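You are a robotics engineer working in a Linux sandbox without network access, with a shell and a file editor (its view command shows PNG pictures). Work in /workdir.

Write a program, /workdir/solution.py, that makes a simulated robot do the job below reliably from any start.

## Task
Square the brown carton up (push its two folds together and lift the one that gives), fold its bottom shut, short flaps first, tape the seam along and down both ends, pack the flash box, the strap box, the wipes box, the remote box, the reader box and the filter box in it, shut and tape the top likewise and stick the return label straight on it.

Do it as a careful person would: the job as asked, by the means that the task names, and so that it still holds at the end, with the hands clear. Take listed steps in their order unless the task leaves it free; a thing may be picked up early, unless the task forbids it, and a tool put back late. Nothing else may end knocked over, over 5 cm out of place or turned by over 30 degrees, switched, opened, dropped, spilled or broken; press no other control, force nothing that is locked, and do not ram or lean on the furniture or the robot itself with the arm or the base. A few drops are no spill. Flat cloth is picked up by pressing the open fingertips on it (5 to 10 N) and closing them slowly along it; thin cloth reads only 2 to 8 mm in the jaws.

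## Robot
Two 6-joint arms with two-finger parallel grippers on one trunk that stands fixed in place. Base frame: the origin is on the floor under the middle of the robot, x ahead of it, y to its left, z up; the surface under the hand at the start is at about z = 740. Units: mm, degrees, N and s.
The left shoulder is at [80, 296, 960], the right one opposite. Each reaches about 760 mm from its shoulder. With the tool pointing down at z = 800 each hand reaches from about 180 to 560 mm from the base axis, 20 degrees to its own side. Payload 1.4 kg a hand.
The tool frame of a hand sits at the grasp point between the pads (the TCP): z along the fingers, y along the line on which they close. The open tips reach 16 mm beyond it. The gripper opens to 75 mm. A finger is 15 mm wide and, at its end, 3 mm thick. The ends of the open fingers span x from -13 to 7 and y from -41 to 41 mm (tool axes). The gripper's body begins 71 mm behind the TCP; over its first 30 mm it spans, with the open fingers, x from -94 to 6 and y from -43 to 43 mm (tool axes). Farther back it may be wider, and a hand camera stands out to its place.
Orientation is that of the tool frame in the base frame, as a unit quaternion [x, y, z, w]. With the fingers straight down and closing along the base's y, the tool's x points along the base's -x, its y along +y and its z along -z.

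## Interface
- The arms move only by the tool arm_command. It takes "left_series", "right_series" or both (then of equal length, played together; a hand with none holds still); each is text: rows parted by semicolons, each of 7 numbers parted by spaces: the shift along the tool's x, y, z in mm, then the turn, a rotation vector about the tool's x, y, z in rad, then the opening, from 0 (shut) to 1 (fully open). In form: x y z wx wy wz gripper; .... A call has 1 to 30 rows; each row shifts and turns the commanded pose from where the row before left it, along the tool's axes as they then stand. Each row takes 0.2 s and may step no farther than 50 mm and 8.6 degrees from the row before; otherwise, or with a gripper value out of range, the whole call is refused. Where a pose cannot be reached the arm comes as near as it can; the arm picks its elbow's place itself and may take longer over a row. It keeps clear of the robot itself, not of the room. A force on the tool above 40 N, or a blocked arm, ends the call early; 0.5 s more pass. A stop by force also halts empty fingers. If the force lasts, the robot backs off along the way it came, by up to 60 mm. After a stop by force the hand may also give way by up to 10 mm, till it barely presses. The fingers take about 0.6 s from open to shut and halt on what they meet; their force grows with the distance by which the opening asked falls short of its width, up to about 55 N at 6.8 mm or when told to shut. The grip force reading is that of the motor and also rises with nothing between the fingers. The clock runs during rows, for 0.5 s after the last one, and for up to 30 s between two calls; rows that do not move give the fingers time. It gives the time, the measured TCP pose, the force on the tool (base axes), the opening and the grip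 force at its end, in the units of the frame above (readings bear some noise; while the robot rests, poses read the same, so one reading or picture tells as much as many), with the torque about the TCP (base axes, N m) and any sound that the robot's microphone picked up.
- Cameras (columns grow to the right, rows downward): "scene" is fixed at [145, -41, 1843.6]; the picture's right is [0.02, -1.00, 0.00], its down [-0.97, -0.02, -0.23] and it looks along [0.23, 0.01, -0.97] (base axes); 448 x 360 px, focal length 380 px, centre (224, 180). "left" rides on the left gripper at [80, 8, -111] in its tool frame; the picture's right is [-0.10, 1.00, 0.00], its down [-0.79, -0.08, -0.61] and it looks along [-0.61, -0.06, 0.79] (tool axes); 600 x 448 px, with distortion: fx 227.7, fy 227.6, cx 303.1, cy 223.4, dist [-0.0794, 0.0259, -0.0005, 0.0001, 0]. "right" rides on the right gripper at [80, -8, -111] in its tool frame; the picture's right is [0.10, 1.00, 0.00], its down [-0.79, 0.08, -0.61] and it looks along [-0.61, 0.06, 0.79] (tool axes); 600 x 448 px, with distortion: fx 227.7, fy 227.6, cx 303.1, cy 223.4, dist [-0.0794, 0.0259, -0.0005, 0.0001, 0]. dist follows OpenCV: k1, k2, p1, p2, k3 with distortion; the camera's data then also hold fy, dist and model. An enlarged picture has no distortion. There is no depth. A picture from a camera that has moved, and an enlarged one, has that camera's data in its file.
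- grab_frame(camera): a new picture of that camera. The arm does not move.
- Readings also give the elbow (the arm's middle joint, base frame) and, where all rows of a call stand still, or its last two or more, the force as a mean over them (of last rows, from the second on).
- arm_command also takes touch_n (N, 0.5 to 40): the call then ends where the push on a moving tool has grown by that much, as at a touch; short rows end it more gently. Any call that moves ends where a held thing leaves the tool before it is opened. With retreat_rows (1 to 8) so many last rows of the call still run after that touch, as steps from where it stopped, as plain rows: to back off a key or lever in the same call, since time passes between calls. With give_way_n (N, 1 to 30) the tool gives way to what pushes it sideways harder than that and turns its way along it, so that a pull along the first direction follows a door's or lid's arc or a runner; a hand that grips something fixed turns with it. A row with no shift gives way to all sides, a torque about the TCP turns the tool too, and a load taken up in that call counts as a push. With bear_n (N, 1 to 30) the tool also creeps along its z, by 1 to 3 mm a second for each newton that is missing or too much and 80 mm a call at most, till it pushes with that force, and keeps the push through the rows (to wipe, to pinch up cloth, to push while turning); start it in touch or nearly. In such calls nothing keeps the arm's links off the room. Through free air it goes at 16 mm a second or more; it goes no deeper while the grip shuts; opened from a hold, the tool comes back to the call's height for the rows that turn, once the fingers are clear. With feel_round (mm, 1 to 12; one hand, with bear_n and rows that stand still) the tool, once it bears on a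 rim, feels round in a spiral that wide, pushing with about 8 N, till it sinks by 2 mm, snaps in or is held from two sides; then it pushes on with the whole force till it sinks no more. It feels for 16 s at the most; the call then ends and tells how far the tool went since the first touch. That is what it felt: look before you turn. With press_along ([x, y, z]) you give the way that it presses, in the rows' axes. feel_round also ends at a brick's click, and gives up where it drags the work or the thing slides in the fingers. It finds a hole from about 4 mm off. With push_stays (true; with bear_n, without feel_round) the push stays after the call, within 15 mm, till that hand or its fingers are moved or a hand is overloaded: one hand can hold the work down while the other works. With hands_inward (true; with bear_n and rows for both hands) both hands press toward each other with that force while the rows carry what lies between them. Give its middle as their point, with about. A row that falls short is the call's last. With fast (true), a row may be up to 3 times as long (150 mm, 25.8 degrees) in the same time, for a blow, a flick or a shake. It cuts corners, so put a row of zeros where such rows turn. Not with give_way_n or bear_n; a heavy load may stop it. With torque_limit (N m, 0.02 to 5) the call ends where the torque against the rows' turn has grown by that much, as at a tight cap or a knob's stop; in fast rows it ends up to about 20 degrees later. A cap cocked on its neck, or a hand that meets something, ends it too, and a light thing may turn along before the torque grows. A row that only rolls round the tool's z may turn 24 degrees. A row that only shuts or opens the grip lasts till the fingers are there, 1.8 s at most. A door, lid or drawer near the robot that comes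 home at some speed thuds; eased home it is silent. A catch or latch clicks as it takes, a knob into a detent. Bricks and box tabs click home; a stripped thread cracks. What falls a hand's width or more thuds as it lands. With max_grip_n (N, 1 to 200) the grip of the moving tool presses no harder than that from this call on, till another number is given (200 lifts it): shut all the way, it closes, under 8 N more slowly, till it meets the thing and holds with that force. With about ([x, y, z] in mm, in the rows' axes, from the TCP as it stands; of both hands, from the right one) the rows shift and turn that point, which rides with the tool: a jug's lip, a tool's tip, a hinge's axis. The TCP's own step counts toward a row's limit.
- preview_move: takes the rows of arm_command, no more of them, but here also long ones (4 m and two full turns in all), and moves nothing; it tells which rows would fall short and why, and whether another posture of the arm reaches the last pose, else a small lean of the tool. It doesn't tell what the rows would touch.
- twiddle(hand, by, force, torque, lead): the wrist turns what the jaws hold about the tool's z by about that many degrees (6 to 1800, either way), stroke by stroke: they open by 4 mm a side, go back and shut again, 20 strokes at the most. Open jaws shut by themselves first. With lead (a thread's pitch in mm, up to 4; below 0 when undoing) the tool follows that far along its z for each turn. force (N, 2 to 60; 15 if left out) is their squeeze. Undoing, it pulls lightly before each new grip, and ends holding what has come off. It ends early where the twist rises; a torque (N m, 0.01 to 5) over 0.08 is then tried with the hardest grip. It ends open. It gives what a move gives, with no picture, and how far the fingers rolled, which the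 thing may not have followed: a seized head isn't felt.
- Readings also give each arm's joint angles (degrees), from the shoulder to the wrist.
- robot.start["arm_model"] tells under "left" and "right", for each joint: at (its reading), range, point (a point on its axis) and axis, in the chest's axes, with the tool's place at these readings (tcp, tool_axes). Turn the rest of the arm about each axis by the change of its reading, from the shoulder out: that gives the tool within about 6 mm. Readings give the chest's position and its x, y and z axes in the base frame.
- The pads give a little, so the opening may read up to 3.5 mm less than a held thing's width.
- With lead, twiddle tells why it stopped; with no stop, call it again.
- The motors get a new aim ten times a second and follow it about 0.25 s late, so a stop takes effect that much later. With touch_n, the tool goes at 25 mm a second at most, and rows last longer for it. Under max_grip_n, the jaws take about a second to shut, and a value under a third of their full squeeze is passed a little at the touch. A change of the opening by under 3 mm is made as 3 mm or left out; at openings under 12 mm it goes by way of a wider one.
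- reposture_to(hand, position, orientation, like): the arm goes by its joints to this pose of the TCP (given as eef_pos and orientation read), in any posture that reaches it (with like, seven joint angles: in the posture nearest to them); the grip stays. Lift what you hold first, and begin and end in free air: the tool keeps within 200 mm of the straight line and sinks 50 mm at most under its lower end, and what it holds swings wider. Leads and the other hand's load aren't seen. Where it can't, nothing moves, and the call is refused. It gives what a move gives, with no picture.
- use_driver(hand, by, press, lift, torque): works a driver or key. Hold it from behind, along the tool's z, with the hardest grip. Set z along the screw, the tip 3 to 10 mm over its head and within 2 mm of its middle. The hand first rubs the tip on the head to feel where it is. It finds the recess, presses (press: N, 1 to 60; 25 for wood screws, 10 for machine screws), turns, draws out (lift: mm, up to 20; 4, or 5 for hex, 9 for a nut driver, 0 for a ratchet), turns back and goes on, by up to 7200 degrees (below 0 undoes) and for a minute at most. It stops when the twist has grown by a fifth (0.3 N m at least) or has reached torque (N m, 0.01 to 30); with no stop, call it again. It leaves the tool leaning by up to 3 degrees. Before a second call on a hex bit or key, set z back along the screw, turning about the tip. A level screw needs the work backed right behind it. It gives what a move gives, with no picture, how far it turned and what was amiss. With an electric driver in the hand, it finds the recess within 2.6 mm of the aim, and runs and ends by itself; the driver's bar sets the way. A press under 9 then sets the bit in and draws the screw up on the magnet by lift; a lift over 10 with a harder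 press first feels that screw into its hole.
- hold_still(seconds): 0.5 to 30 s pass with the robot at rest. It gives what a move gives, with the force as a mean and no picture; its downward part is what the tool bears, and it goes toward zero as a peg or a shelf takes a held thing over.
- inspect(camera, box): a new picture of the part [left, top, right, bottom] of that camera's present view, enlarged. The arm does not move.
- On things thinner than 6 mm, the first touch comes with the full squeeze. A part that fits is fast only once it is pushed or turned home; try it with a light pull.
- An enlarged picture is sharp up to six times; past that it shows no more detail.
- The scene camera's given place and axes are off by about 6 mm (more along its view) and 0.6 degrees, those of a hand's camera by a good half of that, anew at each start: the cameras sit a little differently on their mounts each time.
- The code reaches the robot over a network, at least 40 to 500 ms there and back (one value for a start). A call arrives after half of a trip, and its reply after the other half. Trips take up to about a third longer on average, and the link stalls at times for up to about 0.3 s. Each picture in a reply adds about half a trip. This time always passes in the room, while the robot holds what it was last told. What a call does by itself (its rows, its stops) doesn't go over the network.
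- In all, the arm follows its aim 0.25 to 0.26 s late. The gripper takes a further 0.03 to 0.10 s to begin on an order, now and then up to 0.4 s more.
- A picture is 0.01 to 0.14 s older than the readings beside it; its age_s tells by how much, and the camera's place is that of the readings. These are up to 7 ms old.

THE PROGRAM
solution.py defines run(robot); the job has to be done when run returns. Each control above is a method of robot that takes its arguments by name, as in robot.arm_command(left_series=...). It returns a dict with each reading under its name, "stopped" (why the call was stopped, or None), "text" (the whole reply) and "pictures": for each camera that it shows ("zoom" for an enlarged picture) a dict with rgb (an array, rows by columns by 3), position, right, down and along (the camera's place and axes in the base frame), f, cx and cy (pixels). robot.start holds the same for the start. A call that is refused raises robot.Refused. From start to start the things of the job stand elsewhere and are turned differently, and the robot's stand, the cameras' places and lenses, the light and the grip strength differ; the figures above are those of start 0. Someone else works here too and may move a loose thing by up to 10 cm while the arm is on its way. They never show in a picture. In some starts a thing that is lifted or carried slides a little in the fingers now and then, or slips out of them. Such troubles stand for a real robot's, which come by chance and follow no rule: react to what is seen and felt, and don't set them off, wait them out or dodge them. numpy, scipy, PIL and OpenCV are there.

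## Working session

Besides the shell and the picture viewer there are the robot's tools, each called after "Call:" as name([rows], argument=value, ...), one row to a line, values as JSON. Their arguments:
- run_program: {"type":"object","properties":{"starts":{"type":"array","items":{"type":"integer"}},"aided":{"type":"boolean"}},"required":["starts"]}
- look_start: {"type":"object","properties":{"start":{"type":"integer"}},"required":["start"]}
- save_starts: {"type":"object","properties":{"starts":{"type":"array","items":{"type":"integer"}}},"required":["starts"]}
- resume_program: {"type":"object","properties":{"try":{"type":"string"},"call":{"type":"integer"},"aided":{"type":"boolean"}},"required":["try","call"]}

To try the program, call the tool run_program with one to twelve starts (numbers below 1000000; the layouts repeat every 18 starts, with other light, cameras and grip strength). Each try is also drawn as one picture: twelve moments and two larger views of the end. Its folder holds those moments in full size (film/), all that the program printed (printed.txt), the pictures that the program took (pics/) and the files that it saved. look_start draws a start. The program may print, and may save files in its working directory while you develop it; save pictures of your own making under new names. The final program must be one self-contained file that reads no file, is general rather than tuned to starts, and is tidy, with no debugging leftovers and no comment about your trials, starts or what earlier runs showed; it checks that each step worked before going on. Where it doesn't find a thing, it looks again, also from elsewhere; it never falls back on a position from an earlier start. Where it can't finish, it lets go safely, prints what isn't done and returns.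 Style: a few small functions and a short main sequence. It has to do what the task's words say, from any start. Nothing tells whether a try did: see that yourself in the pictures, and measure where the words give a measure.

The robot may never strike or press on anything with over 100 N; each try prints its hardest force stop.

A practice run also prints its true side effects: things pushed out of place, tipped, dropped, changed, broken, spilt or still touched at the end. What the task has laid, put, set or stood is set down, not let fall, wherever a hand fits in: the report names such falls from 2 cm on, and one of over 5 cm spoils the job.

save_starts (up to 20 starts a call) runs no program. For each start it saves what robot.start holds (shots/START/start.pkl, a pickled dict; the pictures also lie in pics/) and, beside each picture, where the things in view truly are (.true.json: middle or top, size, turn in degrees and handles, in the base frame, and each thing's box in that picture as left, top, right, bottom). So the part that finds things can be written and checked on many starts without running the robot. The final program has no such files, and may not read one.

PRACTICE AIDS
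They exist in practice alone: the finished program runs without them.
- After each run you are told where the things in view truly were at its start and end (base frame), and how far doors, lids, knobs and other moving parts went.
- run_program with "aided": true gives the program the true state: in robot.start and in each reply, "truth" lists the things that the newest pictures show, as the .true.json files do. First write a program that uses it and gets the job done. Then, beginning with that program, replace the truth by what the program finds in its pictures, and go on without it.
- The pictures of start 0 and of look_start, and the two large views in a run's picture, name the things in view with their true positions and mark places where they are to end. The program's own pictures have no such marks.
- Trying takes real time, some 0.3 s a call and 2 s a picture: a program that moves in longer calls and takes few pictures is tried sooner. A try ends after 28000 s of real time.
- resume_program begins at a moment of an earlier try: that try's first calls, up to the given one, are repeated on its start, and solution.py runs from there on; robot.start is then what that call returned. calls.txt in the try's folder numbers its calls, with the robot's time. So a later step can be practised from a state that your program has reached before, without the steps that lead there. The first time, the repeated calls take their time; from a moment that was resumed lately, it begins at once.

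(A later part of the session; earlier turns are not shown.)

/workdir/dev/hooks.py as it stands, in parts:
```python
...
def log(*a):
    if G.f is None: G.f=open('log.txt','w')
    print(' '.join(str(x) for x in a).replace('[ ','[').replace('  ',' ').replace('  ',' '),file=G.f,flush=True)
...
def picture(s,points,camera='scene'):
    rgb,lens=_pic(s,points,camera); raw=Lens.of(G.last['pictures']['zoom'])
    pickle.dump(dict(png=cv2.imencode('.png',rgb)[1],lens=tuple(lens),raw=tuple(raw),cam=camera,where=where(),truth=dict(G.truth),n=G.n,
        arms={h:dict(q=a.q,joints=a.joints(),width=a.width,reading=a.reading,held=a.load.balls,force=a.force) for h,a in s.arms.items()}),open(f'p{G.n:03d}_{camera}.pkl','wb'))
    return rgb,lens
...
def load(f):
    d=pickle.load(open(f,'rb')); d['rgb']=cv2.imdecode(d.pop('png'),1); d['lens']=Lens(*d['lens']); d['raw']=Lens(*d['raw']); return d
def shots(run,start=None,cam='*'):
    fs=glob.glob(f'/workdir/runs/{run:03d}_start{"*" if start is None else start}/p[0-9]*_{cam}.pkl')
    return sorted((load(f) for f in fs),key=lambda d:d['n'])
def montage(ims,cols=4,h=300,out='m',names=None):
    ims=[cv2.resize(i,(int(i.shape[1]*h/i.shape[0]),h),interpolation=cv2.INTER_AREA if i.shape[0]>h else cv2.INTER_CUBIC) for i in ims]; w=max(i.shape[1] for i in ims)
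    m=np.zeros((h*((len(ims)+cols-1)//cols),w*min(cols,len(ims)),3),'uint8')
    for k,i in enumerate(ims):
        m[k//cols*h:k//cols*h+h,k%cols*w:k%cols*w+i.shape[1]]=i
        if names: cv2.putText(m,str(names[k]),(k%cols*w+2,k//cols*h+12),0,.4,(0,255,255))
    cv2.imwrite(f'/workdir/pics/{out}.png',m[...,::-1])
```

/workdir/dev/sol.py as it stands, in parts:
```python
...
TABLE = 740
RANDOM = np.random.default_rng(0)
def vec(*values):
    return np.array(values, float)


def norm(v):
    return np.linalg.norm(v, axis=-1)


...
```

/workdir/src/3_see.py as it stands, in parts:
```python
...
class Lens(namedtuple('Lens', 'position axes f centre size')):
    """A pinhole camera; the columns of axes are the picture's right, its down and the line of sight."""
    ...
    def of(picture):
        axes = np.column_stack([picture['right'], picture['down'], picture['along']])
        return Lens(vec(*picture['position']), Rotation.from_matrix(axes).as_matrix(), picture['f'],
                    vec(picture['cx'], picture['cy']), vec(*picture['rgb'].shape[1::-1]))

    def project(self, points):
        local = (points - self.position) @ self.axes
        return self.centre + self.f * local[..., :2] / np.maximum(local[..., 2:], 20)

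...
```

```bash
cd /workdir; cat dev/lib.py; cat dev/col.py; ls shots/0 shots/0/pics; ls runs | tail -5; ls runs/090_start0 | head -80
```

```text
import numpy as np, pickle, os, sys, re, glob, copy
from kin import *
np.set_printoptions(precision=1,suppress=True,linewidth=200)
def V(*a): return np.array(a,float)
def frame(z,y=None,x=None):
    z=unit(z)
    if y is not None:
        x=unit(np.cross(y,z))
    else:
        x=unit(np.asarray(x,float)-z*(z@np.asarray(x,float)))
    return np.column_stack([x,np.cross(z,x),z])
def rv(R): return Rot.from_matrix(R).as_rotvec()
class Bot:
    def __init__(s,robot,cal=None):
        s.cal=cal or dict(scene=np.zeros(6),left=np.zeros(12),right=np.zeros(12)); s.raw={}
        s.r=robot; s.last=dict(robot.start); s.cmd={}; s.grip={}; s.pics=[]; s.logf=open('log.txt','w'); s.truth={}
        s.n=0; s.load={'left':[],'right':[]}; s.push={'left':None,'right':None}; s.mem={}; s.stf=open('state.pk','wb')
        if s.last.get('t',0)>0 and s.restore(): return
        if 'left_eef_pos' not in s.last: s.call('hold_still',seconds=0.5)
        for h in('left','right'):
            s.sync(h); w=s.last[h+'_gripper_width']
            s.grip[h]=0. if s.last[h+'_grip_force']>8 else w/75.
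    KEEP='cal raw cmd grip load push mem n truth'.split()
    def snap(s):
        pickle.dump(((s.last['t'],s.last['left_eef_pos'],s.last['right_eef_pos']),{k:getattr(s,k) for k in s.KEEP}),s.stf); s.stf.flush()
    def restore(s):
        key=(s.last['t'],s.last['left_eef_pos'],s.last['right_eef_pos'])
        for f in sorted(glob.glob('/workdir/runs/*/state.pk'),reverse=True):
            got=None
            with open(f,'rb') as fh:
                try:
                    while 1:
                        k,st=pickle.load(fh)
                        if abs(k[0]-key[0])<.25 and np.abs(np.r_[k[1],k[2]]-np.r_[key[1],key[2]]).max()<1.5 and (not os.path.exists('/workdir/dev/from') or open('/workdir/dev/from').read().strip() in f): got=st
                except EOFError: pass
            if got: s.__dict__.update(got); s.log('resumed from',f,s.n); return True
        raise SystemExit('NO STATE FOUND')
    def hold(s,t=.5,tag='hold',hs=()):
        s.call('hold_still',seconds=t); s.report(tag,hs)
    def anchor(s,h):
        p,R=s.toraw(h,*s.cmd[h]); q=list(s.last[h+'_joint angles'])
        s.call('reposture_to',hand=h,position=[float(v) for v in p],orientation=[float(v) for v in Rot.from_matrix(R).as_quat()],like=q); s.raw[h]=(p,R); s.report('anchor',[h])
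    def log(s,*a):
        print(*a,file=s.logf,flush=True)
    def call(s,name,**k):
        r=getattr(s.r,name)(**k); s.n+=1
        if 't' in r: s.last=r
        if 'truth' in r:
            for t in r['truth']: s.truth[t['name']]=t
        return r
    def read(s,h): return np.array(s.last[h+'_eef_pos']),Rot.from_quat(s.last[h+'_orientation']).as_matrix()
    def pose(s,h):
        p,R=s.read(h); p0,R0=fk(h,s.q(h)); p1,R1=truefk(s.cal,h,s.q(h))
        return p+p1-p0,R1@R0.T@R
    def sync(s,h): s.cmd[h]=s.pose(h); s.raw[h]=s.read(h)
    def toraw(s,h,p,R,push=None):
        q=ik(h,p-s.cal.get('shift',0),R)
        if q is None:
            raise RuntimeError(f'OUT OF REACH {h} {p}')
        tq=sum((torques(h,q,at,-Z*w) for w,at in s.load[h]),np.zeros(6))
        if push is not None: tq-=torques(h,q,push[1],push[0])
        q=q-s.cal[h][6:]-sag(h,q)-tq/KP/D
        if ((q<LO+1).any() or (q>HI-1).any()) and getattr(s,'clipn',-1)!=s.n: s.log('CLIPPED',h,q); s.clipn=s.n
        return fk(h,np.clip(q,LO+1,HI-1))
    def q(s,h): return six(s.last[h+'_joint angles'])
    def F(s,h): return np.array(s.last[h+'_wrist_force'])
    def width(s,h): return s.last[h+'_gripper_width']
    def report(s,tag,hs):
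        s.snap()
        for h in hs:
            p,R=s.pose(h)
            extra={k:v for k,v in s.last.items() if not k.startswith(('left','right','chest')) and k not in('t','text','stopped','pictures','truth') and not k.startswith('stop')}
            s.log(f"#{s.n} t={s.last['t']} {tag} {h[0]} tip{p+R@TIP} e{p-s.cmd[h][0]} r{rv(R@s.cmd[h][1].T)/D} F{s.F(h)} w{s.width(h)} q{np.round(s.q(h)).astype(int)}",(s.last['stopped'] or '').replace('stopped in ','').split('; the commanded pose now lies on the row')[0].replace('the force on the tool changed by as much as was asked','TOUCH').split(' (the readings are')[0],extra or '')
    def play(s,paths,tag='',**opt):
        """paths: hand -> list of (p,R,g), one per row"""
        paths=s.finer(paths); n=max(len(v) for v in paths.values())
        for i in range(0,n,30):
            k={}; seen={h:[(s.raw[h],s.cmd[h])] for h in paths}
            for h,path in paths.items():
                p0,R0=s.raw[h]; rows=[]
                for j in range(i,min(n,i+30)):
                    pt,Rt,g,*pu=path[min(j,len(path)-1)]; s.push[h]=pu[0] if pu else None; p,R=s.toraw(h,pt,Rt,s.push[h]); seen[h].append(((p,R),(pt,Rt)))
                    rows.append(' '.join('%.3f'%v for v in R0.T@(p-p0))+' '+' '.join('%.5f'%v for v in rv(R0.T@R))+' %.3f'%g)
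                    p0,R0=p,R
                s.cmd[h]=(pt,Rt); s.raw[h]=(p0,R0); s.grip[h]=g; k[h+'_series']=';'.join(rows)
            idle={h:s.read(h) for h in s.cmd if h not in paths}
            r=s.call('arm_command',**k,**opt)
            if r['stopped']:
                s.raw.update(idle)
                m=re.search(r'in row (\d+)',r['stopped'])
                for h in paths:
                    if m and "row's line" in r['stopped']:
                        n1=int(m[1]); (a,ta),(c,tc)=seen[h][n1-1:n1+1]; d=c[0]-a[0]; u=(s.read(h)[0]-a[0])@d/max(d@d,1e-6)
                        s.raw[h]=(a[0]+u*d,c[1]); s.cmd[h]=(ta[0]+u*(tc[0]-ta[0]),tc[1])
                    else: s.sync(h)
            short=[h for h in paths if any(k.startswith(h+' hand out of reach') for k in r)]
            for h in short:
                s.log('SHORT',h,[v for k,v in r.items() if k.startswith(h+' hand out of reach')])
                if not r['stopped']: s.anchor(h)
            s.report(tag,paths)
            if r['stopped']: return r['stopped']
    def finer(s,paths):
        n=max(len(v) for v in paths.values()); out={h:[] for h in paths}
        last={h:(*s.cmd[h],s.grip[h],s.push[h] or (V(0,0,0),TIP)) for h in paths}; raw=dict(s.raw)
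        for j in range(n):
            new={}; m=1
            for h,path in paths.items():
                p,R,g,*pu=path[min(j,len(path)-1)]; u=pu[0] if pu else (V(0,0,0),last[h][3][1]); new[h]=(p,R,g,u); r=s.toraw(h,p,R,u)
                m=max(m,np.linalg.norm(r[0]-raw[h][0])/46,np.linalg.norm(rv(raw[h][1].T@r[1]))/D/8); raw[h]=r
            m=int(np.ceil(m))
            for h in paths:
                (p0,R0,_,u0),(p,R,g,u)=last[h],new[h]
                out[h]+=[(p0+(p-p0)*k/m,R0@Rot.from_rotvec(rv(R0.T@R)*k/m).as_matrix(),g,(u0[0]+(u[0]-u0[0])*k/m,u[1])) for k in range(1,m+1)]
            last=new
        return out
    def line(s,h,way,step=30,turn=7):
        p0,R0=s.cmd[h]; g0=s.grip[h]; out=[]; u0=s.push[h]
        for w in way:
            p,R,g,u=(list(w)+[None]*3)[:4]
            p=p0 if p is None else np.asarray(p,float); R=R0 if R is None else R; g=g0 if g is None else g
            r=rv(R0.T@R); F0=u0[0] if u0 else V(0,0,0); F1=u[0] if u else V(0,0,0); at=(u or u0 or (0,TIP))[1]
            n=int(max(1,np.ceil(np.linalg.norm(p-p0)/step),np.ceil(np.linalg.norm(r)/D/turn+np.linalg.norm(F1-F0)/3)))
            out+=[(p0+(p-p0)*k/n,R0@Rot.from_rotvec(r*k/n).as_matrix(),g,(F0+(F1-F0)*k/n,at)) for k in range(1,n+1)]
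            p0,R0,g0,u0=p,R,g,u
        return out
    def go(s,h,*way,step=30,turn=7,tag='',**opt): return s.play({h:s.line(h,way,step,turn)},tag,**opt)
    def move(s,h,p=None,R=None,g=None,step=30,turn=7,tag='',**opt):
        return s.play({h:s.line(h,[(p,R,g)],step,turn)},tag,**opt)
    def by(s,h,d,**k): return s.move(h,s.cmd[h][0]+np.asarray(d,float),**k)
    def both(s,l,r,step=30,turn=7,tag='',**opt):
        """l and r: equally many way points, reached together"""
        out={'left':[],'right':[]}; keep=copy.deepcopy((s.cmd,s.grip,s.push))
        for pair in zip(l,r):
            segs={h:s.line(h,[w],step,turn) for h,w in zip(out,pair)}; n=max(len(v) for v in segs.values())
            for h,w in zip(out,pair):
                f=len(segs[h])/n*1.0001
                seg=segs[h] if len(segs[h])==n else s.even(h,segs[h][-1],n)
                out[h]+=seg; s.cmd[h]=seg[-1][:2]; s.grip[h]=seg[-1][2]; s.push[h]=seg[-1][3]
        s.cmd,s.grip,s.push=keep
        return s.play(out,tag,**opt)
    def even(s,h,w,n):
        p0,R0=s.cmd[h]; p,R,g,(F1,at)=w; r=rv(R0.T@R); F0=s.push[h][0] if s.push[h] else V(0,0,0)
        return [(p0+(p-p0)*k/n,R0@Rot.from_rotvec(r*k/n).as_matrix(),g,(F0+(F1-F0)*k/n,at)) for k in range(1,n+1)]
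    def jline(s,h,p,R,g=None):
        q0=ik(h,*s.cmd[h]); q1=ik(h,np.asarray(p,float),R)
        if margin(h,np.asarray(p,float),R)<0: s.log('UNREACHABLE',h,p,q1)
        n=int(np.abs(q1-q0).max()/5)+2
        return s.line(h,[(*fk(h,q0+(q1-q0)*k/n),g) for k in range(1,n+1)],45,8)
    def jmove(s,h,p,R,g=None,tag='j'): return s.play({h:s.jline(h,p,R,g)},tag)
    def grab(s,cam):
        pic=s.call('grab_frame',camera=cam)['pictures'][cam]; return s.keep(cam,pic)
    def zoom(s,cam,box):
        pic=s.call('inspect',camera=cam,box=[int(v) for v in box])['pictures']['zoom']; return s.keep(cam+'z',pic)
    def keep(s,cam,pic):
        h=None if cam.startswith('scene') else cam.rstrip('z')
        pic=dict(pic,cam=cam,hand=h,q=h and s.q(h),n=s.n,state={k:v for k,v in s.last.items() if k not in('pictures','text','truth')},truth=dict(s.truth),poses={a:s.pose(a) for a in s.cmd})
        out=dict(fixed(s.cal,pic),raw={k:pic[k] for k in('position','right','down','along')})
        pickle.dump(out,open(f'p{s.n:03d}_{cam}.pkl','wb')); return out
    def view(s,p,r=200):
        c=s.r.start['pictures']['scene'] if 'scene' in s.r.start.get('pictures',{}) else getattr(s,'scene',None)
        if c is None: c=s.scene=s.grab('scene')
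        u,v=project(c,p); d=r*c['f']/np.linalg.norm(p-c['position'])
        return s.zoom('scene',[max(0,u-d*1.24),max(0,v-d),min(448,u+d*1.24),min(360,v+d)])
def project(c,P):
    d=np.asarray(P,float)-c['position']; z=d@c['along']; x=d@c['right']/z; y=d@c['down']/z
    if 'dist' in c:
        k1,k2,p1,p2,k3=c['dist']; r=x*x+y*y; f=1+k1*r+k2*r*r+k3*r**3
        x,y=x*f+2*p1*x*y+p2*(r+2*x*x),y*f+p1*(r+2*y*y)+2*p2*x*y
    return np.stack([c['cx']+c['f']*x,c['cy']+c.get('fy',c['f'])*y],-1)
def ray(c,uv):
    uv=np.asarray(uv,float); x=(uv[...,0]-c['cx'])/c['f']; y=(uv[...,1]-c['cy'])/c.get('fy',c['f'])
    if 'dist' in c:
        k1,k2,p1,p2,k3=c['dist']; x0,y0=x,y
        for _ in range(12):
            r=x*x+y*y; f=1+k1*r+k2*r*r+k3*r**3
            x,y=(x0-2*p1*x*y-p2*(r+2*x*x))/f,(y0-p1*(r+2*y*y)-2*p2*x*y)/f
    return x[...,None]*c['right']+y[...,None]*c['down']+c['along']
def onz(c,uv,z):
    d=ray(c,uv); return c['position']+d*((z-c['position'][2])/d[...,2])[...,None]
def sag(h,q):
    """how far (deg) the joints give under the arm's own weight"""
    sh,el,wr,w,m,_=fk(h,q,True); s=1 if h=='left' else -1
    t=np.cross(Z,unit((sh-base(h)))); n=np.cross(t,unit(w-wr))*-1
    loads=[(1.4,(sh+el)/2),(1.,(el+wr)/2),(.45,(wr+w)/2),(.4,.6*w+.4*m),(.7,m)]
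    tq=lambda at,axis,k: sum(np.cross(p-at,-Z*kg*9.81e-3)@axis for kg,p in loads[k:])
    return V(0,.035*tq(sh,t,0),0,.3*tq(wr,t,2),.3*tq(w,n*s,3),0)
def truefk(cal,h,q):
    p,R=fk(h,q+cal[h][6:]+sag(h,q)); return p+cal.get('shift',0),R
def camfix(cal,c):
    """true place of a picture's camera and the turn that corrects its axes"""
    h=c['hand']
    if not h: return c['position']+cal['scene'][:3]+cal.get('shift',0),Rot.from_rotvec(cal['scene'][3:]*D).as_matrix()
    p0,R0=fk(h,c['q']); p1,R1=truefk(cal,h,c['q'])
    return p1+R1@(R0.T@(c['position']-p0)+cal[h][:3]),R1@Rot.from_rotvec(cal[h][3:6]*D).as_matrix()@R0.T
def fixed(cal,c):
    p,R=camfix(cal,c); return dict(c,position=p,right=R@c['right'],down=R@c['down'],along=R@c['along'])

def cal3():
    c=pickle.load(open('/workdir/dev/cal3.pkl','rb')); c['shift']=V(-1,0,6); return c

KP=V(80,80,80,10,10,10)
def torques(h,q,at,F):
    """joint torques (N m) of the force F (base axes) on the tool's point at"""
    p,R=fk(h,q); out=[]
    for e in np.eye(6):
        p1,R1=fk(h,q+e*.01); out.append((p1-p+(R1-R)@at)@F/(.01*D)/1000)
    return np.array(out)
TIP=V(-2,0,17)
def tip(p,R,g=None,F=None,at=TIP):
    """way point that puts the tool's point at on p, pushing with F"""
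    return (np.asarray(p,float)-R@at,R,g)+(((np.asarray(F,float),at),) if F is not None else ())
def carton(b,cam='scene'):
    b.truth={k:v for k,v in b.truth.items() if 'carton' not in k}; b.grab(cam); T=b.truth
    c=T.get('brown carton',{})
    b.log('   CARTON',c.get('centre'),c.get('yaw'),c.get('tilt'),' '.join(''.join(w[0] for w in k.split()[2:])+'=%.0f'%v['now'] for k,v in sorted(T.items()) if 'now' in v))
def calof(n): return pickle.load(open(f'/workdir/dev/cal{n}.pkl','rb'))
def lean(side,fwd=0,yaw=0):
    """tool down, its top leaning to the left by side and its tip forward by fwd"""
    return rot(Z,yaw)@rot(X,-side)@rot(Y,-fwd)@DOWN
def tipat(b,h,at=TIP):
    p,R=b.pose(h); return p+R@at
def tipzoom(b,h,r=50):
    return b.zoom(h,[303-r*1.33,205-r,303+r*1.33,205+r])
def zoomat(b,h,P,r=40):
    p,R=b.pose(h); s=1 if h=='left' else -1
    c=dict(position=p+R@V(80,8*s,-111),right=R@unit(V(-.1*s,1,0)),down=R@unit(V(-.79,-.08*s,-.61)),along=R@unit(V(-.61,-.06*s,.79)),f=227.7,cx=303,cy=223,dist=[-0.0794,0.0259,0,0,0])
    u,v=project(c,P); u=np.clip(u,r*1.33,600-r*1.33); v=np.clip(v,r,448-r)
    return b.zoom(h,[u-r*1.33,v-r,u+r*1.33,v+r])
def wall(b):
    T=b.truth
    for n,f in(('left',lambda a:a),('right',lambda a:a),('back',lambda a:180-a)):
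        if f'brown carton {n} wall' in T: return f(T[f'brown carton {n} wall']['now'])
    return 0

def preview(b,h,poses):
    p0,R0=b.raw[h]; rows=[]
    for p,R in poses:
        rows.append(' '.join('%.3f'%v for v in R0.T@(p-p0))+' '+' '.join('%.5f'%v for v in rv(R0.T@R))+' %.3f'%b.grip[h]); p0,R0=p,R
    return b.call('preview_move',**{h+'_series':';'.join(rows)})

ROLLER=V(238.5,-33.5,0)
def gunaxes(az,al,roll=0):
    F=rot(Z,az)@X; f=F*np.cos(al*D)-Z*np.sin(al*D); u=F*np.sin(al*D)+Z*np.cos(al*D)
    return rot(F,roll)@np.column_stack([f,u,np.cross(f,u)])
def gunway(b,P,G,F=None,g=0):
    """way point that puts the roller's middle at P with gun axes G"""
    at,M=b.mem['gun']; return tip(P,G@M.T,g,F,at)
def gunnow(b):
    at,M=b.mem['gun']; p,R=b.pose('right'); return p+R@at,R@M
def gun(b,cam='scene'):
    b.truth.pop('red tape gun',None); b.grab(cam); t=b.truth.get('red tape gun',{})
    P,G=gunnow(b) if 'gun' in b.mem else (V(0,0,0),np.eye(3))
    b.log('   GUN',t.get('centre'),t.get('yaw'),t.get('tilt'),t.get('handles'),'| mine',P+G@(V(94,17,0)-ROLLER),P-G@ROLLER,'roller',P,'al %.0f'%(np.arctan2(-G[2,0],G[2,1])/D),[k for k in b.truth if 'tape' in k and k!='red tape gun'])
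def aim(h,C,P,up=Z):
    """tool pose that puts the hand's camera at C looking at P"""
    s=1 if h=='left' else -1
    M=np.column_stack([unit(V(-.1*s,1,0)),unit(V(-.79,-.08*s,-.61)),unit(V(-.61,-.06*s,.79))])
    z=unit(P-C); x=unit(np.cross(z,up)); A=np.column_stack([x,np.cross(z,x),z]); R=Rot.from_matrix(A@M.T).as_matrix()
    return C-R@V(80,8*s,-111),R
def lookpose(h,P,d,dist=260,zmin=800,keep=130):
    """a reachable pose whose camera sees P from about the direction d, the fingers off to the side"""
    rng=np.random.default_rng(0); best=(9e9,None); s=1 if h=='left' else -1
    for _ in range(6000):
        q=rng.uniform(LO+8,HI-8); q[0]=rng.uniform(-40,80); q[1]=rng.uniform(-20,80); q[2]=rng.uniform(30,160)
        p,R=fk(h,q); C=p+R@V(80,8*s,-111); v=R.T@unit(P-C)
        if min(p[2],C[2]-30)<zmin or min(p[0],C[0])<230 or np.linalg.norm(p-P)<keep or v@unit(V(-.3,0,.95))<.8 or v[0]<-.5: continue
        c=np.linalg.norm(C-P-unit(d)*dist)
        if c<best[0]: best=(c,(p,R))
    return best[1]
def peek(b,h,P,d,r=60,**k):
    b.jmove(h,*lookpose(h,P,d,**k),1); b.hold(.5); return zoomat(b,h,P,r)
def parts(b):
    carton(b); b.log('     ',' '.join(''.join(w[0] for w in k.split()[2:])+str(V(*v['centre'])) for k,v in b.truth.items() if k.endswith('wall')))
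from hooks import *
import json
np.set_printoptions(precision=2)
def feat(c): l=np.log(c+4.); return np.stack([l.mean(-1),l[...,0]-l[...,1],l[...,1]-l[...,2]],-1)
rows={}
for n in range(36):
    s=pickle.load(open(f'/workdir/shots/{n}/start.pkl','rb')); c=s['pictures']['scene']; L=Lens.of(c); F=feat(c['rgb'])
    T={t['name']:t for t in json.load(open(glob.glob(f'/workdir/shots/{n}/pics/*scene.true.json')[0]))['things']}
    arms=[Arm(h,s).balls() for h in HANDS]; m=np.vstack([a[0] for a in arms]); r=np.hstack([a[1] for a in arms])+25
    def col(P):
        P=P[~hidden(L.position,P,m,r)]; u=L.project(P).astype(int); u=u[(u>=0).all(1)&(u<L.size).all(1)]
        return np.median(F[u[:,1],u[:,0]],0) if len(u)>30 else None
    ref=col(RANDOM.uniform((400,-500,740),(750,700,740),(3000,3))); rows.setdefault('ref',[]).append(ref)
    for k,t in T.items():
        if k.endswith('box') or k in('return label','loan tray','brown carton'):
            w,l,h=t['size']; P=Place(*t['centre'][:2],t['yaw']).world(RANDOM.uniform((-w*.4,-l*.4,t['foot_top_z'][1]),(w*.4,l*.4,t['foot_top_z'][1]),(400,3))); v=col(P)
            if v is not None: rows.setdefault(k,[]).append(v-ref)
for k,v in rows.items(): v=np.array(v); print(k,len(v),np.median(v,0),np.percentile(v,8,0),np.percentile(v,92,0))
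ims=[]
for d in shots(90,0,'scene')[1:4]+shots(90,2,'scene')[1:4]:
    F=feat(cv2.GaussianBlur(d['rgb'],(0,0),.7)); ims+=[d['rgb'],np.clip(np.stack([F[...,1]*400+60,F[...,2]*300+30,(F[...,0]-2.5)*0],-1),0,255).astype('uint8')]
montage(ims,4,300)
shots/0:
pics
start.pkl

shots/0/pics:
000_left.json
000_left.png
000_left.true.json
000_right.json
000_right.png
000_right.true.json
000_scene.json
000_scene.png
000_scene.true.json
086_start0
087_start0
088_start0
090_start0
090_start2
calls.txt
film
film.png
log.txt
p003_scene.pkl
p004_scene.pkl
p005_scene.pkl
p006_scene.pkl
p007_scene.pkl
p010_scene.pkl
p012_left.pkl
p015_scene.pkl
p017_left.pkl
p020_scene.pkl
p022_left.pkl
p025_scene.pkl
p027_left.pkl
p030_scene.pkl
p032_left.pkl
p035_scene.pkl
p037_left.pkl
p040_scene.pkl
p042_left.pkl
p045_scene.pkl
p047_left.pkl
p050_scene.pkl
p052_left.pkl
p055_scene.pkl
p057_left.pkl
p060_scene.pkl
p062_left.pkl
p065_scene.pkl
p067_left.pkl
p070_scene.pkl
p072_left.pkl
p075_scene.pkl
p077_left.pkl
p097_scene.pkl
p099_right.pkl
p102_scene.pkl
p104_right.pkl
p107_scene.pkl
p109_right.pkl
p112_scene.pkl
p114_right.pkl
p117_scene.pkl
p119_right.pkl
p122_scene.pkl
p124_right.pkl
p127_scene.pkl
p129_right.pkl
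p132_scene.pkl
p134_right.pkl
p137_scene.pkl
p139_right.pkl
p142_scene.pkl
p144_right.pkl
p147_scene.pkl
p149_right.pkl
p152_scene.pkl
p154_right.pkl
p157_scene.pkl
p159_right.pkl
p162_scene.pkl
p164_right.pkl
pics
printed.txt
solution.py
touches.pk
```

```bash
cd /workdir/dev; python3 -c "
from hooks import *
ims=[]
for st in (0,2):
    S=shots(90,st,'scene')
    ims+=[d['rgb'] for d in S[:6]]
montage(ims,3,360)
"; python3 -c "
import json
for t in json.load(open('/workdir/shots/0/pics/000_scene.true.json'))['things']: print(t)" | cut -c1-330
```

```text
{'name': 'brown carton', 'centre': [400.0, 5.0, 742.0], 'size': [220.0, 101.0, 4.0], 'yaw': -90.0, 'tilt': 0, 'foot_top_z': [740.0, 743.0]}
{'name': 'flash box', 'centre': [530.0, 314.0, 764.0], 'size': [52.0, 88.0, 40.0], 'yaw': -90.0, 'tilt': 0, 'foot_top_z': [744.0, 784.0], 'box': [94, 116, 116, 136]}
{'name': 'brown carton inside', 'top': [355.0, 5.0, 818.0], 'size': [208.0, 138.0], 'yaw': -90.0}
{'name': 'strap box', 'centre': [530.0, 224.0, 760.0], 'size': [44.0, 90.0, 32.0], 'yaw': -90.0, 'tilt': 0, 'foot_top_z': [744.0, 776.0], 'box': [126, 117, 144, 149]}
{'name': 'wipes box', 'centre': [325.0, 314.0, 758.0], 'size': [48.0, 76.0, 28.0], 'yaw': -90.0, 'tilt': 0, 'foot_top_z': [744.0, 772.0], 'box': [89, 186, 110, 214]}
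{'name': 'remote box', 'centre': [317.0, 224.0, 757.0], 'size': [40.0, 74.0, 26.0], 'yaw': -90.0, 'tilt': 0, 'foot_top_z': [744.0, 770.0], 'box': [122, 190, 139, 217]}
{'name': 'reader box', 'centre': [420.0, 224.0, 755.0], 'size': [42.0, 66.0, 22.0], 'yaw': -90.0, 'tilt': 0, 'foot_top_z': [744.0, 766.0], 'box': [124, 157, 141, 181]}
{'name': 'filter box', 'centre': [425.0, 314.0, 754.0], 'size': [54.0, 54.0, 20.0], 'yaw': -90.0, 'tilt': 0, 'foot_top_z': [744.0, 764.0], 'box': [102, 159, 109, 177]}
{'name': 'return label', 'centre': [474.0, -510.0, 815.0], 'size': [76.0, 114.0, 0.0], 'yaw': -90.0, 'tilt': 0, 'foot_top_z': [814.0, 816.0], 'box': [373, 130, 403, 168]}
{'name': 'brown carton front bottom flap', 'centre': [311.0, 5.0, 742.0], 'handles': [[281.0, 41.0, 742.0]], 'moves': 'turns', 'axis': [0.0, 1.0, 0.0], 'pivot': [349.0, 5.0, 742.0], 'now': 0.0, 'shut_open': [90.0, 0.0], 'box': [169, 209, 243, 221]}
{'name': 'brown carton left bottom flap', 'centre': [315.0, 40.0, 748.0], 'handles': [[285.0, 16.0, 749.0]], 'moves': 'turns', 'axis': [0.0, -1.0, 0.03], 'pivot': [353.0, 40.0, 748.0], 'now': 0.0, 'shut_open': [90.0, 0.0], 'box': [169, 192, 219, 218]}
{'name': 'brown carton back bottom flap', 'centre': [311.0, -145.0, 751.0], 'handles': [[281.0, -180.0, 751.0]], 'moves': 'turns', 'axis': [0.0, -1.0, 0.0], 'pivot': [349.0, -145.0, 751.0], 'now': 0.0, 'shut_open': [90.0, 0.0], 'box': [221, 195, 295, 220]}
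{'name': 'brown carton left wall', 'centre': [400.0, 40.0, 748.0], 'moves': 'turns', 'axis': [-1.0, 0.0, 0.0], 'pivot': [400.0, -35.0, 749.0], 'now': 2.0, 'shut_open': [90.0, 0.0], 'box': [169, 161, 204, 193]}
{'name': 'brown carton back wall', 'centre': [400.0, -145.0, 751.0], 'moves': 'turns', 'axis': [-1.0, 0.0, 0.0], 'pivot': [400.0, -255.0, 749.0], 'now': 178.0, 'shut_open': [90.0, 0.0], 'box': [246, 161, 296, 195]}
{'name': 'loan tray', 'centre': [425.0, 270.0, 746.0], 'size': [200.0, 330.0, 12.0], 'yaw': -90.0, 'tilt': 0, 'foot_top_z': [740.0, 752.0], 'box': [79, 115, 155, 224]}
{'name': 'brown carton front top flap', 'centre': [489.0, 5.0, 742.0], 'handles': [[519.0, 5.0, 742.0]], 'moves': 'turns', 'axis': [0.0, -1.0, 0.0], 'pivot': [451.0, 5.0, 742.0], 'now': 0.0, 'shut_open': [90.0, 0.0], 'box': [173, 137, 222, 145]}
```

View /workdir/pics/m.png

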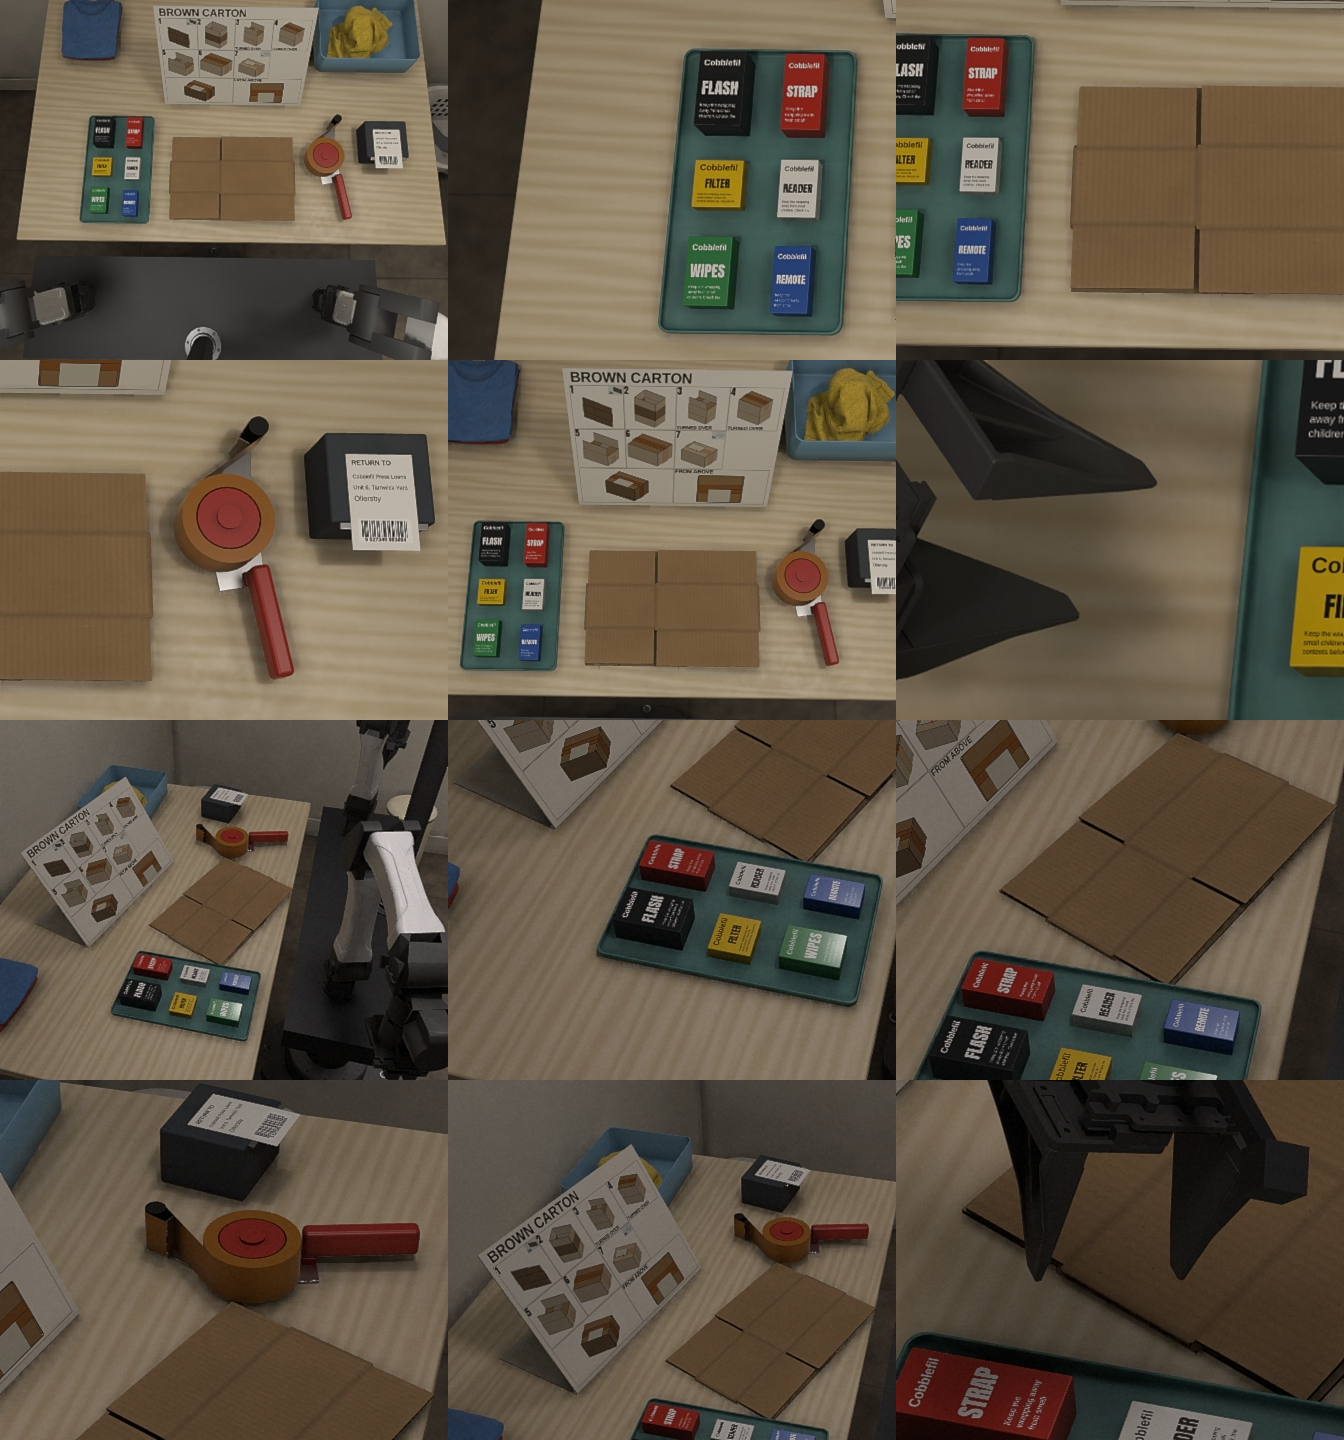

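```bash
cd /workdir/dev; ls /workdir/pics | head -50; python3 -c "
from hooks import *
import os
S=shots(90,0,'scene')
montage([S[4]['rgb'][0:160,105:345]],1,700)
"; grep -rl leaflet /workdir/runs/*/printed.txt | head -3; ls /workdir/runs/002_start0 /workdir/runs/001* 2>/dev/null | head -60
```

```text
all0.png
all1.png
m.png
m2.png
s0.png
```

View /workdir/pics/m.png

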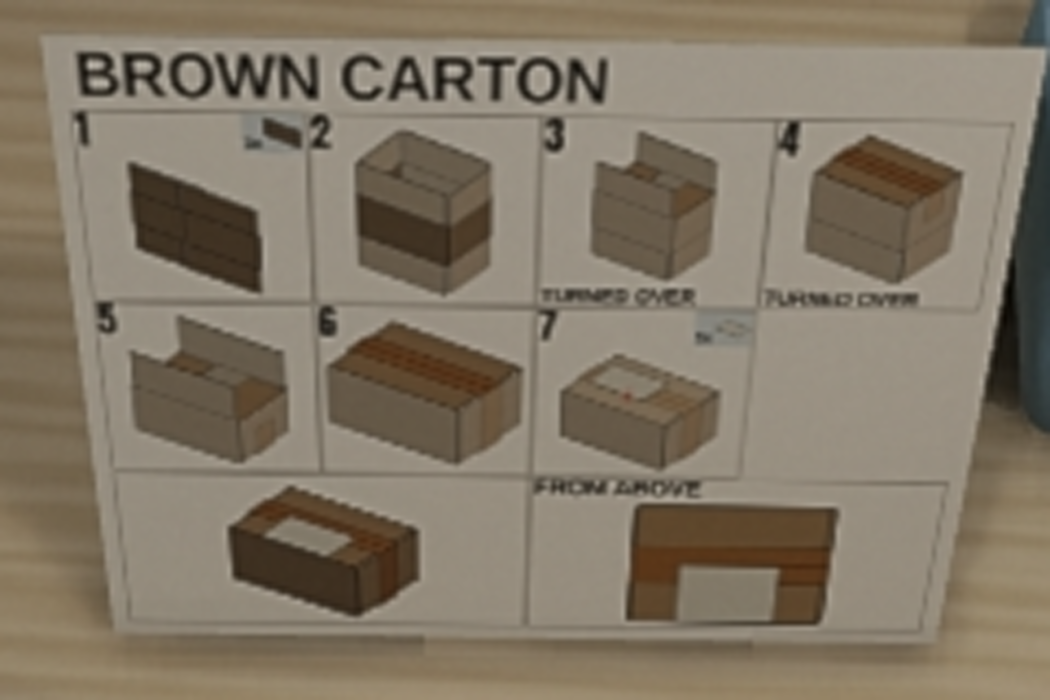

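```bash
cd /workdir/dev; cat > col2.py <<'E'
from hooks import *
np.set_printoptions(precision=2)
def feat(c): l=np.log(cv2.GaussianBlur(c.astype('float32'),(0,0),.8)+4.); return np.stack([l.mean(-1),l[...,0]-l[...,1],l[...,1]-l[...,2]],-1)
S=shots(90,0,'scene'); 
def at(d,pts,ref):
    F=feat(d['rgb']); m=lambda x,y,r=3:np.median(F[y-r:y+r+1,x-r:x+r+1].reshape(-1,3),0); r=m(*ref,10)
    print('ref',r)
    for k,p in pts.items(): print('  ',k,m(*p)-r)
at(S[3],dict(rolltop=(185,160),rollside=(215,203),hub=(215,150),handle=(272,260),roller=(258,66),feeder=(325,110),feederside=(325,170),label=(400,150),carton=(80,200),plate=(230,222),tape=(238,90),shadow=(172,190),floor=(200,356)),(380,270))
S=shots(90,2,'scene')
at(S[3],dict(rolltop=(212,155),rollside=(255,210),hub=(240,155),handle=(360,155),handleside=(360,172),roller=(157,128),feeder=(180,55),feederside=(200,90),label=(250,30),carton=(220,300),tape=(157,155),shadow=(170,185),leaflet=(20,310),wall=(400,15)),(380,240))
at(S[5],dict(finger=(290,130),finger2=(135,130),carton=(330,220),tray=(190,300)),(50,210))
E
python3 col2.py; python3 - <<'E'
import glob,pickle,sys
sys.path.insert(0,'/workdir/dev')
fs=sorted(glob.glob('/workdir/runs/088_start0/p*scenez.pkl')); print(len(fs))
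from hooks import *
ims=[pickle.load(open(f,'rb'))['rgb'] for f in fs]
montage(ims[::max(1,len(ims)//12)][:12],4,270)
E
```

```text
ref [4.98 0.1  0.2 ]
   rolltop [-0.63  0.32  0.46]
   rollside [-0.79  0.26  0.28]
   hub [-0.74  0.77 -0.09]
   handle [-0.42  0.51 -0.13]
   roller [-1.46 -0.06 -0.14]
   feeder [-1.53 -0.08 -0.18]
   feederside [-1.49 -0.06 -0.11]
   label [ 0.23 -0.06 -0.12]
   carton [-0.51  0.14  0.18]
   plate [ 0.34 -0.07 -0.16]
   tape [-1.12  0.1   0.05]
   shadow [-0.53  0.02  0.01]
   floor [ 0.03  0.   -0.01]
ref [4.66 0.13 0.2 ]
   rolltop [-0.72  0.34  0.73]
   rollside [-1.3   0.39  0.84]
   hub [-0.9   1.   -0.05]
   handle [-0.96  0.87 -0.05]
   handleside [-1.22  0.84  0.08]
   roller [-1.52 -0.07 -0.16]
   feeder [-1.23 -0.14 -0.23]
   feederside [-1.51 -0.09 -0.18]
   label [ 0.27 -0.09 -0.16]
   carton [-0.48  0.12  0.14]
   tape [-1.09  0.34  0.58]
   shadow [-0.41  0.01  0.02]
   leaflet [-0.1  -0.01 -0.01]
   wall [-0.52 -0.06 -0.09]
ref [4.33 0.13 0.19]
   finger [-1.25 -0.05 -0.1 ]
   finger2 [-1.3  -0.04 -0.06]
   carton [-0.44  0.12  0.17]
   tray [-0.81 -0.41 -0.13]
16
```

View /workdir/pics/m.png

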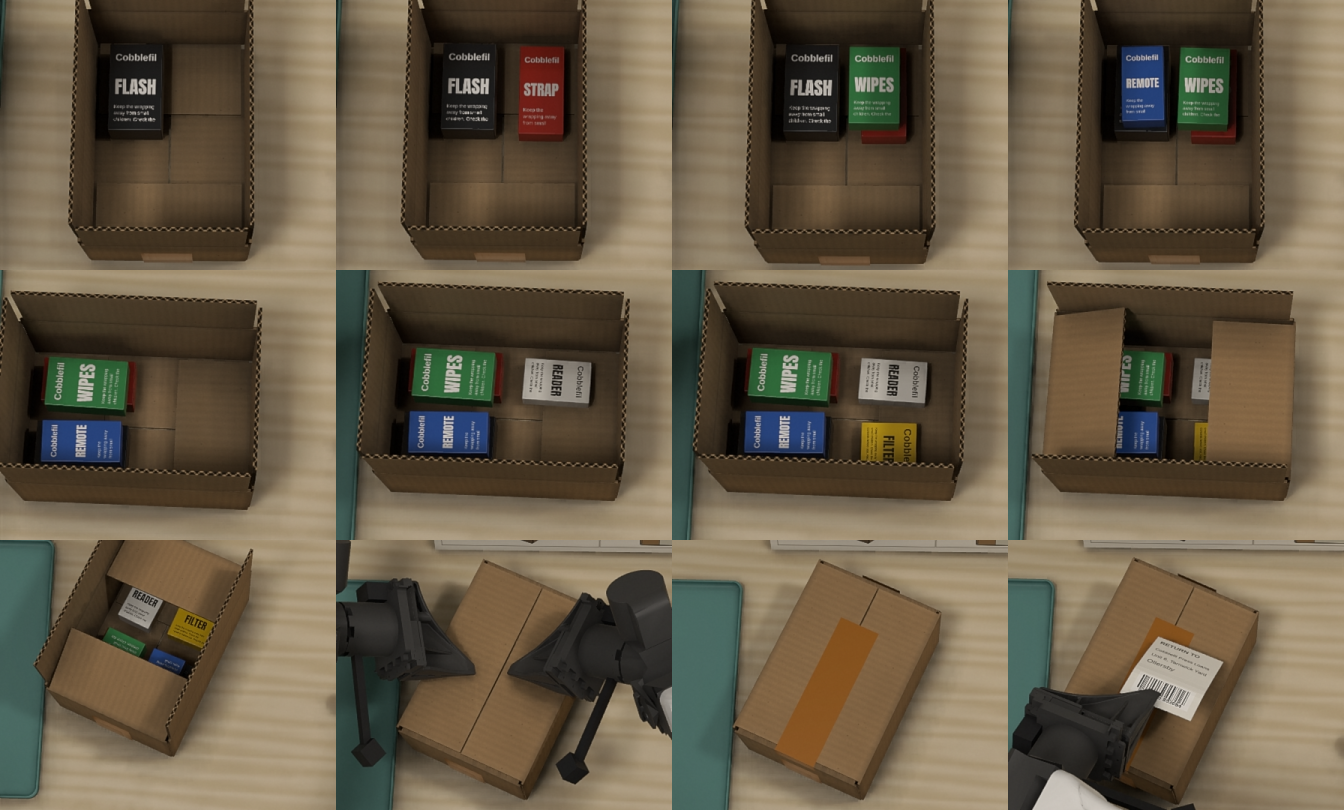

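```bash
cd /workdir; cat >> src/3_see.py <<'E'


UNSEEN, WOOD, CARD, TAPE, TEAL, RED, GREEN, BLUE, YELLOW, GREY, DARK, WHITE = KINDS = range(12)
TINTS = [(WOOD, 0, 0), (CARD, .12, .15), (TAPE, .28, .42), (TAPE, .36, .8), (TEAL, -.4, -.14), (TEAL, -.27, -.14),
         (RED, .42, -.12), (RED, .8, -.05), (GREEN, -.6, .2), (GREEN, -.3, .05), (BLUE, -.6, -.65), (BLUE, -.28, -.4),
         (YELLOW, .1, 1.1), (YELLOW, .03, .6), (GREY, -.08, -.16)]  # log red/green, log green/blue, against the table's
SHADES = {WOOD: 0, CARD: -.45, TEAL: -.8}  # log brightness against the table's


def tones(rgb):
    """Log brightness and tint of each pixel."""
    logs = np.log(cv2.GaussianBlur(rgb.astype(np.float32), (0, 0), .8) + 3)
    return logs.mean(-1), -np.diff(logs, axis=-1)


def wood_tint(picture):
    """The table's tint in this camera: the commonest one among the pixels that show the table's level."""
    lens, tint = Lens.of(picture), tones(picture['rgb'])[1]
    pixels = lens.project(RANDOM.uniform((380, -500, TABLE), (900, 700, TABLE), (8000, 3))).astype(int)
    column, row = pixels[((pixels >= 0) & (pixels < lens.size)).all(1)].T
    tints, middle = tint[row, column], vec(.09, .18)
    for reach in (.15, .1, .06, .06, .04, .04):
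        middle = np.median(tints[norm(tints - middle) < reach], 0)
    return middle


def sort_pixels(rgb, wood):
    """The kind of stuff that each pixel shows."""
    light, tint = tones(rgb)
    known = np.array(TINTS, np.float32)
    kinds = known[norm(tint[..., None, :] - (known[:, 1:] + wood)).argmin(-1), 0].astype(np.uint8)
    levels = np.concatenate([light[kinds == kind] - shade for kind, shade in SHADES.items()])
    light = light - np.percentile(levels if len(levels) > 500 else light, 65)
    kinds[(kinds == GREY) & (light > -.3) | (kinds == WOOD) & (light > .22)] = WHITE
    kinds[np.isin(kinds, (GREY, WOOD)) & (light < -.85) | (kinds == TEAL) & (light < -1.5)] = DARK
    return kinds
E
tools/build; cd dev; cat >> hooks.py <<'E'
PAL=np.array([(255,0,255),(220,200,160),(140,90,50),(255,140,0),(0,130,130),(255,0,0),(0,200,0),(0,0,255),(255,255,0),(128,128,128),(0,0,0),(255,255,255)],'uint8')
def start(n): return pickle.load(open(f'/workdir/shots/{n}/start.pkl','rb'))
E
cat > t.py <<'E'
from hooks import *
ims=[]
for st in (0,2):
    w=wood_tint(start(st)['pictures']['scene']); S=shots(90,st,'scene')
    ims+=[PAL[sort_pixels(d['rgb'],w)] for d in S[:4]+S[5:7]]
for n in (5,9,16,23,28,30,31,33):
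    p=start(n)['pictures']['scene']; ims.append(PAL[sort_pixels(p['rgb'],wood_tint(p))])
montage(ims,4,290)
E
python3 t.py
```

```text
(no output)
```

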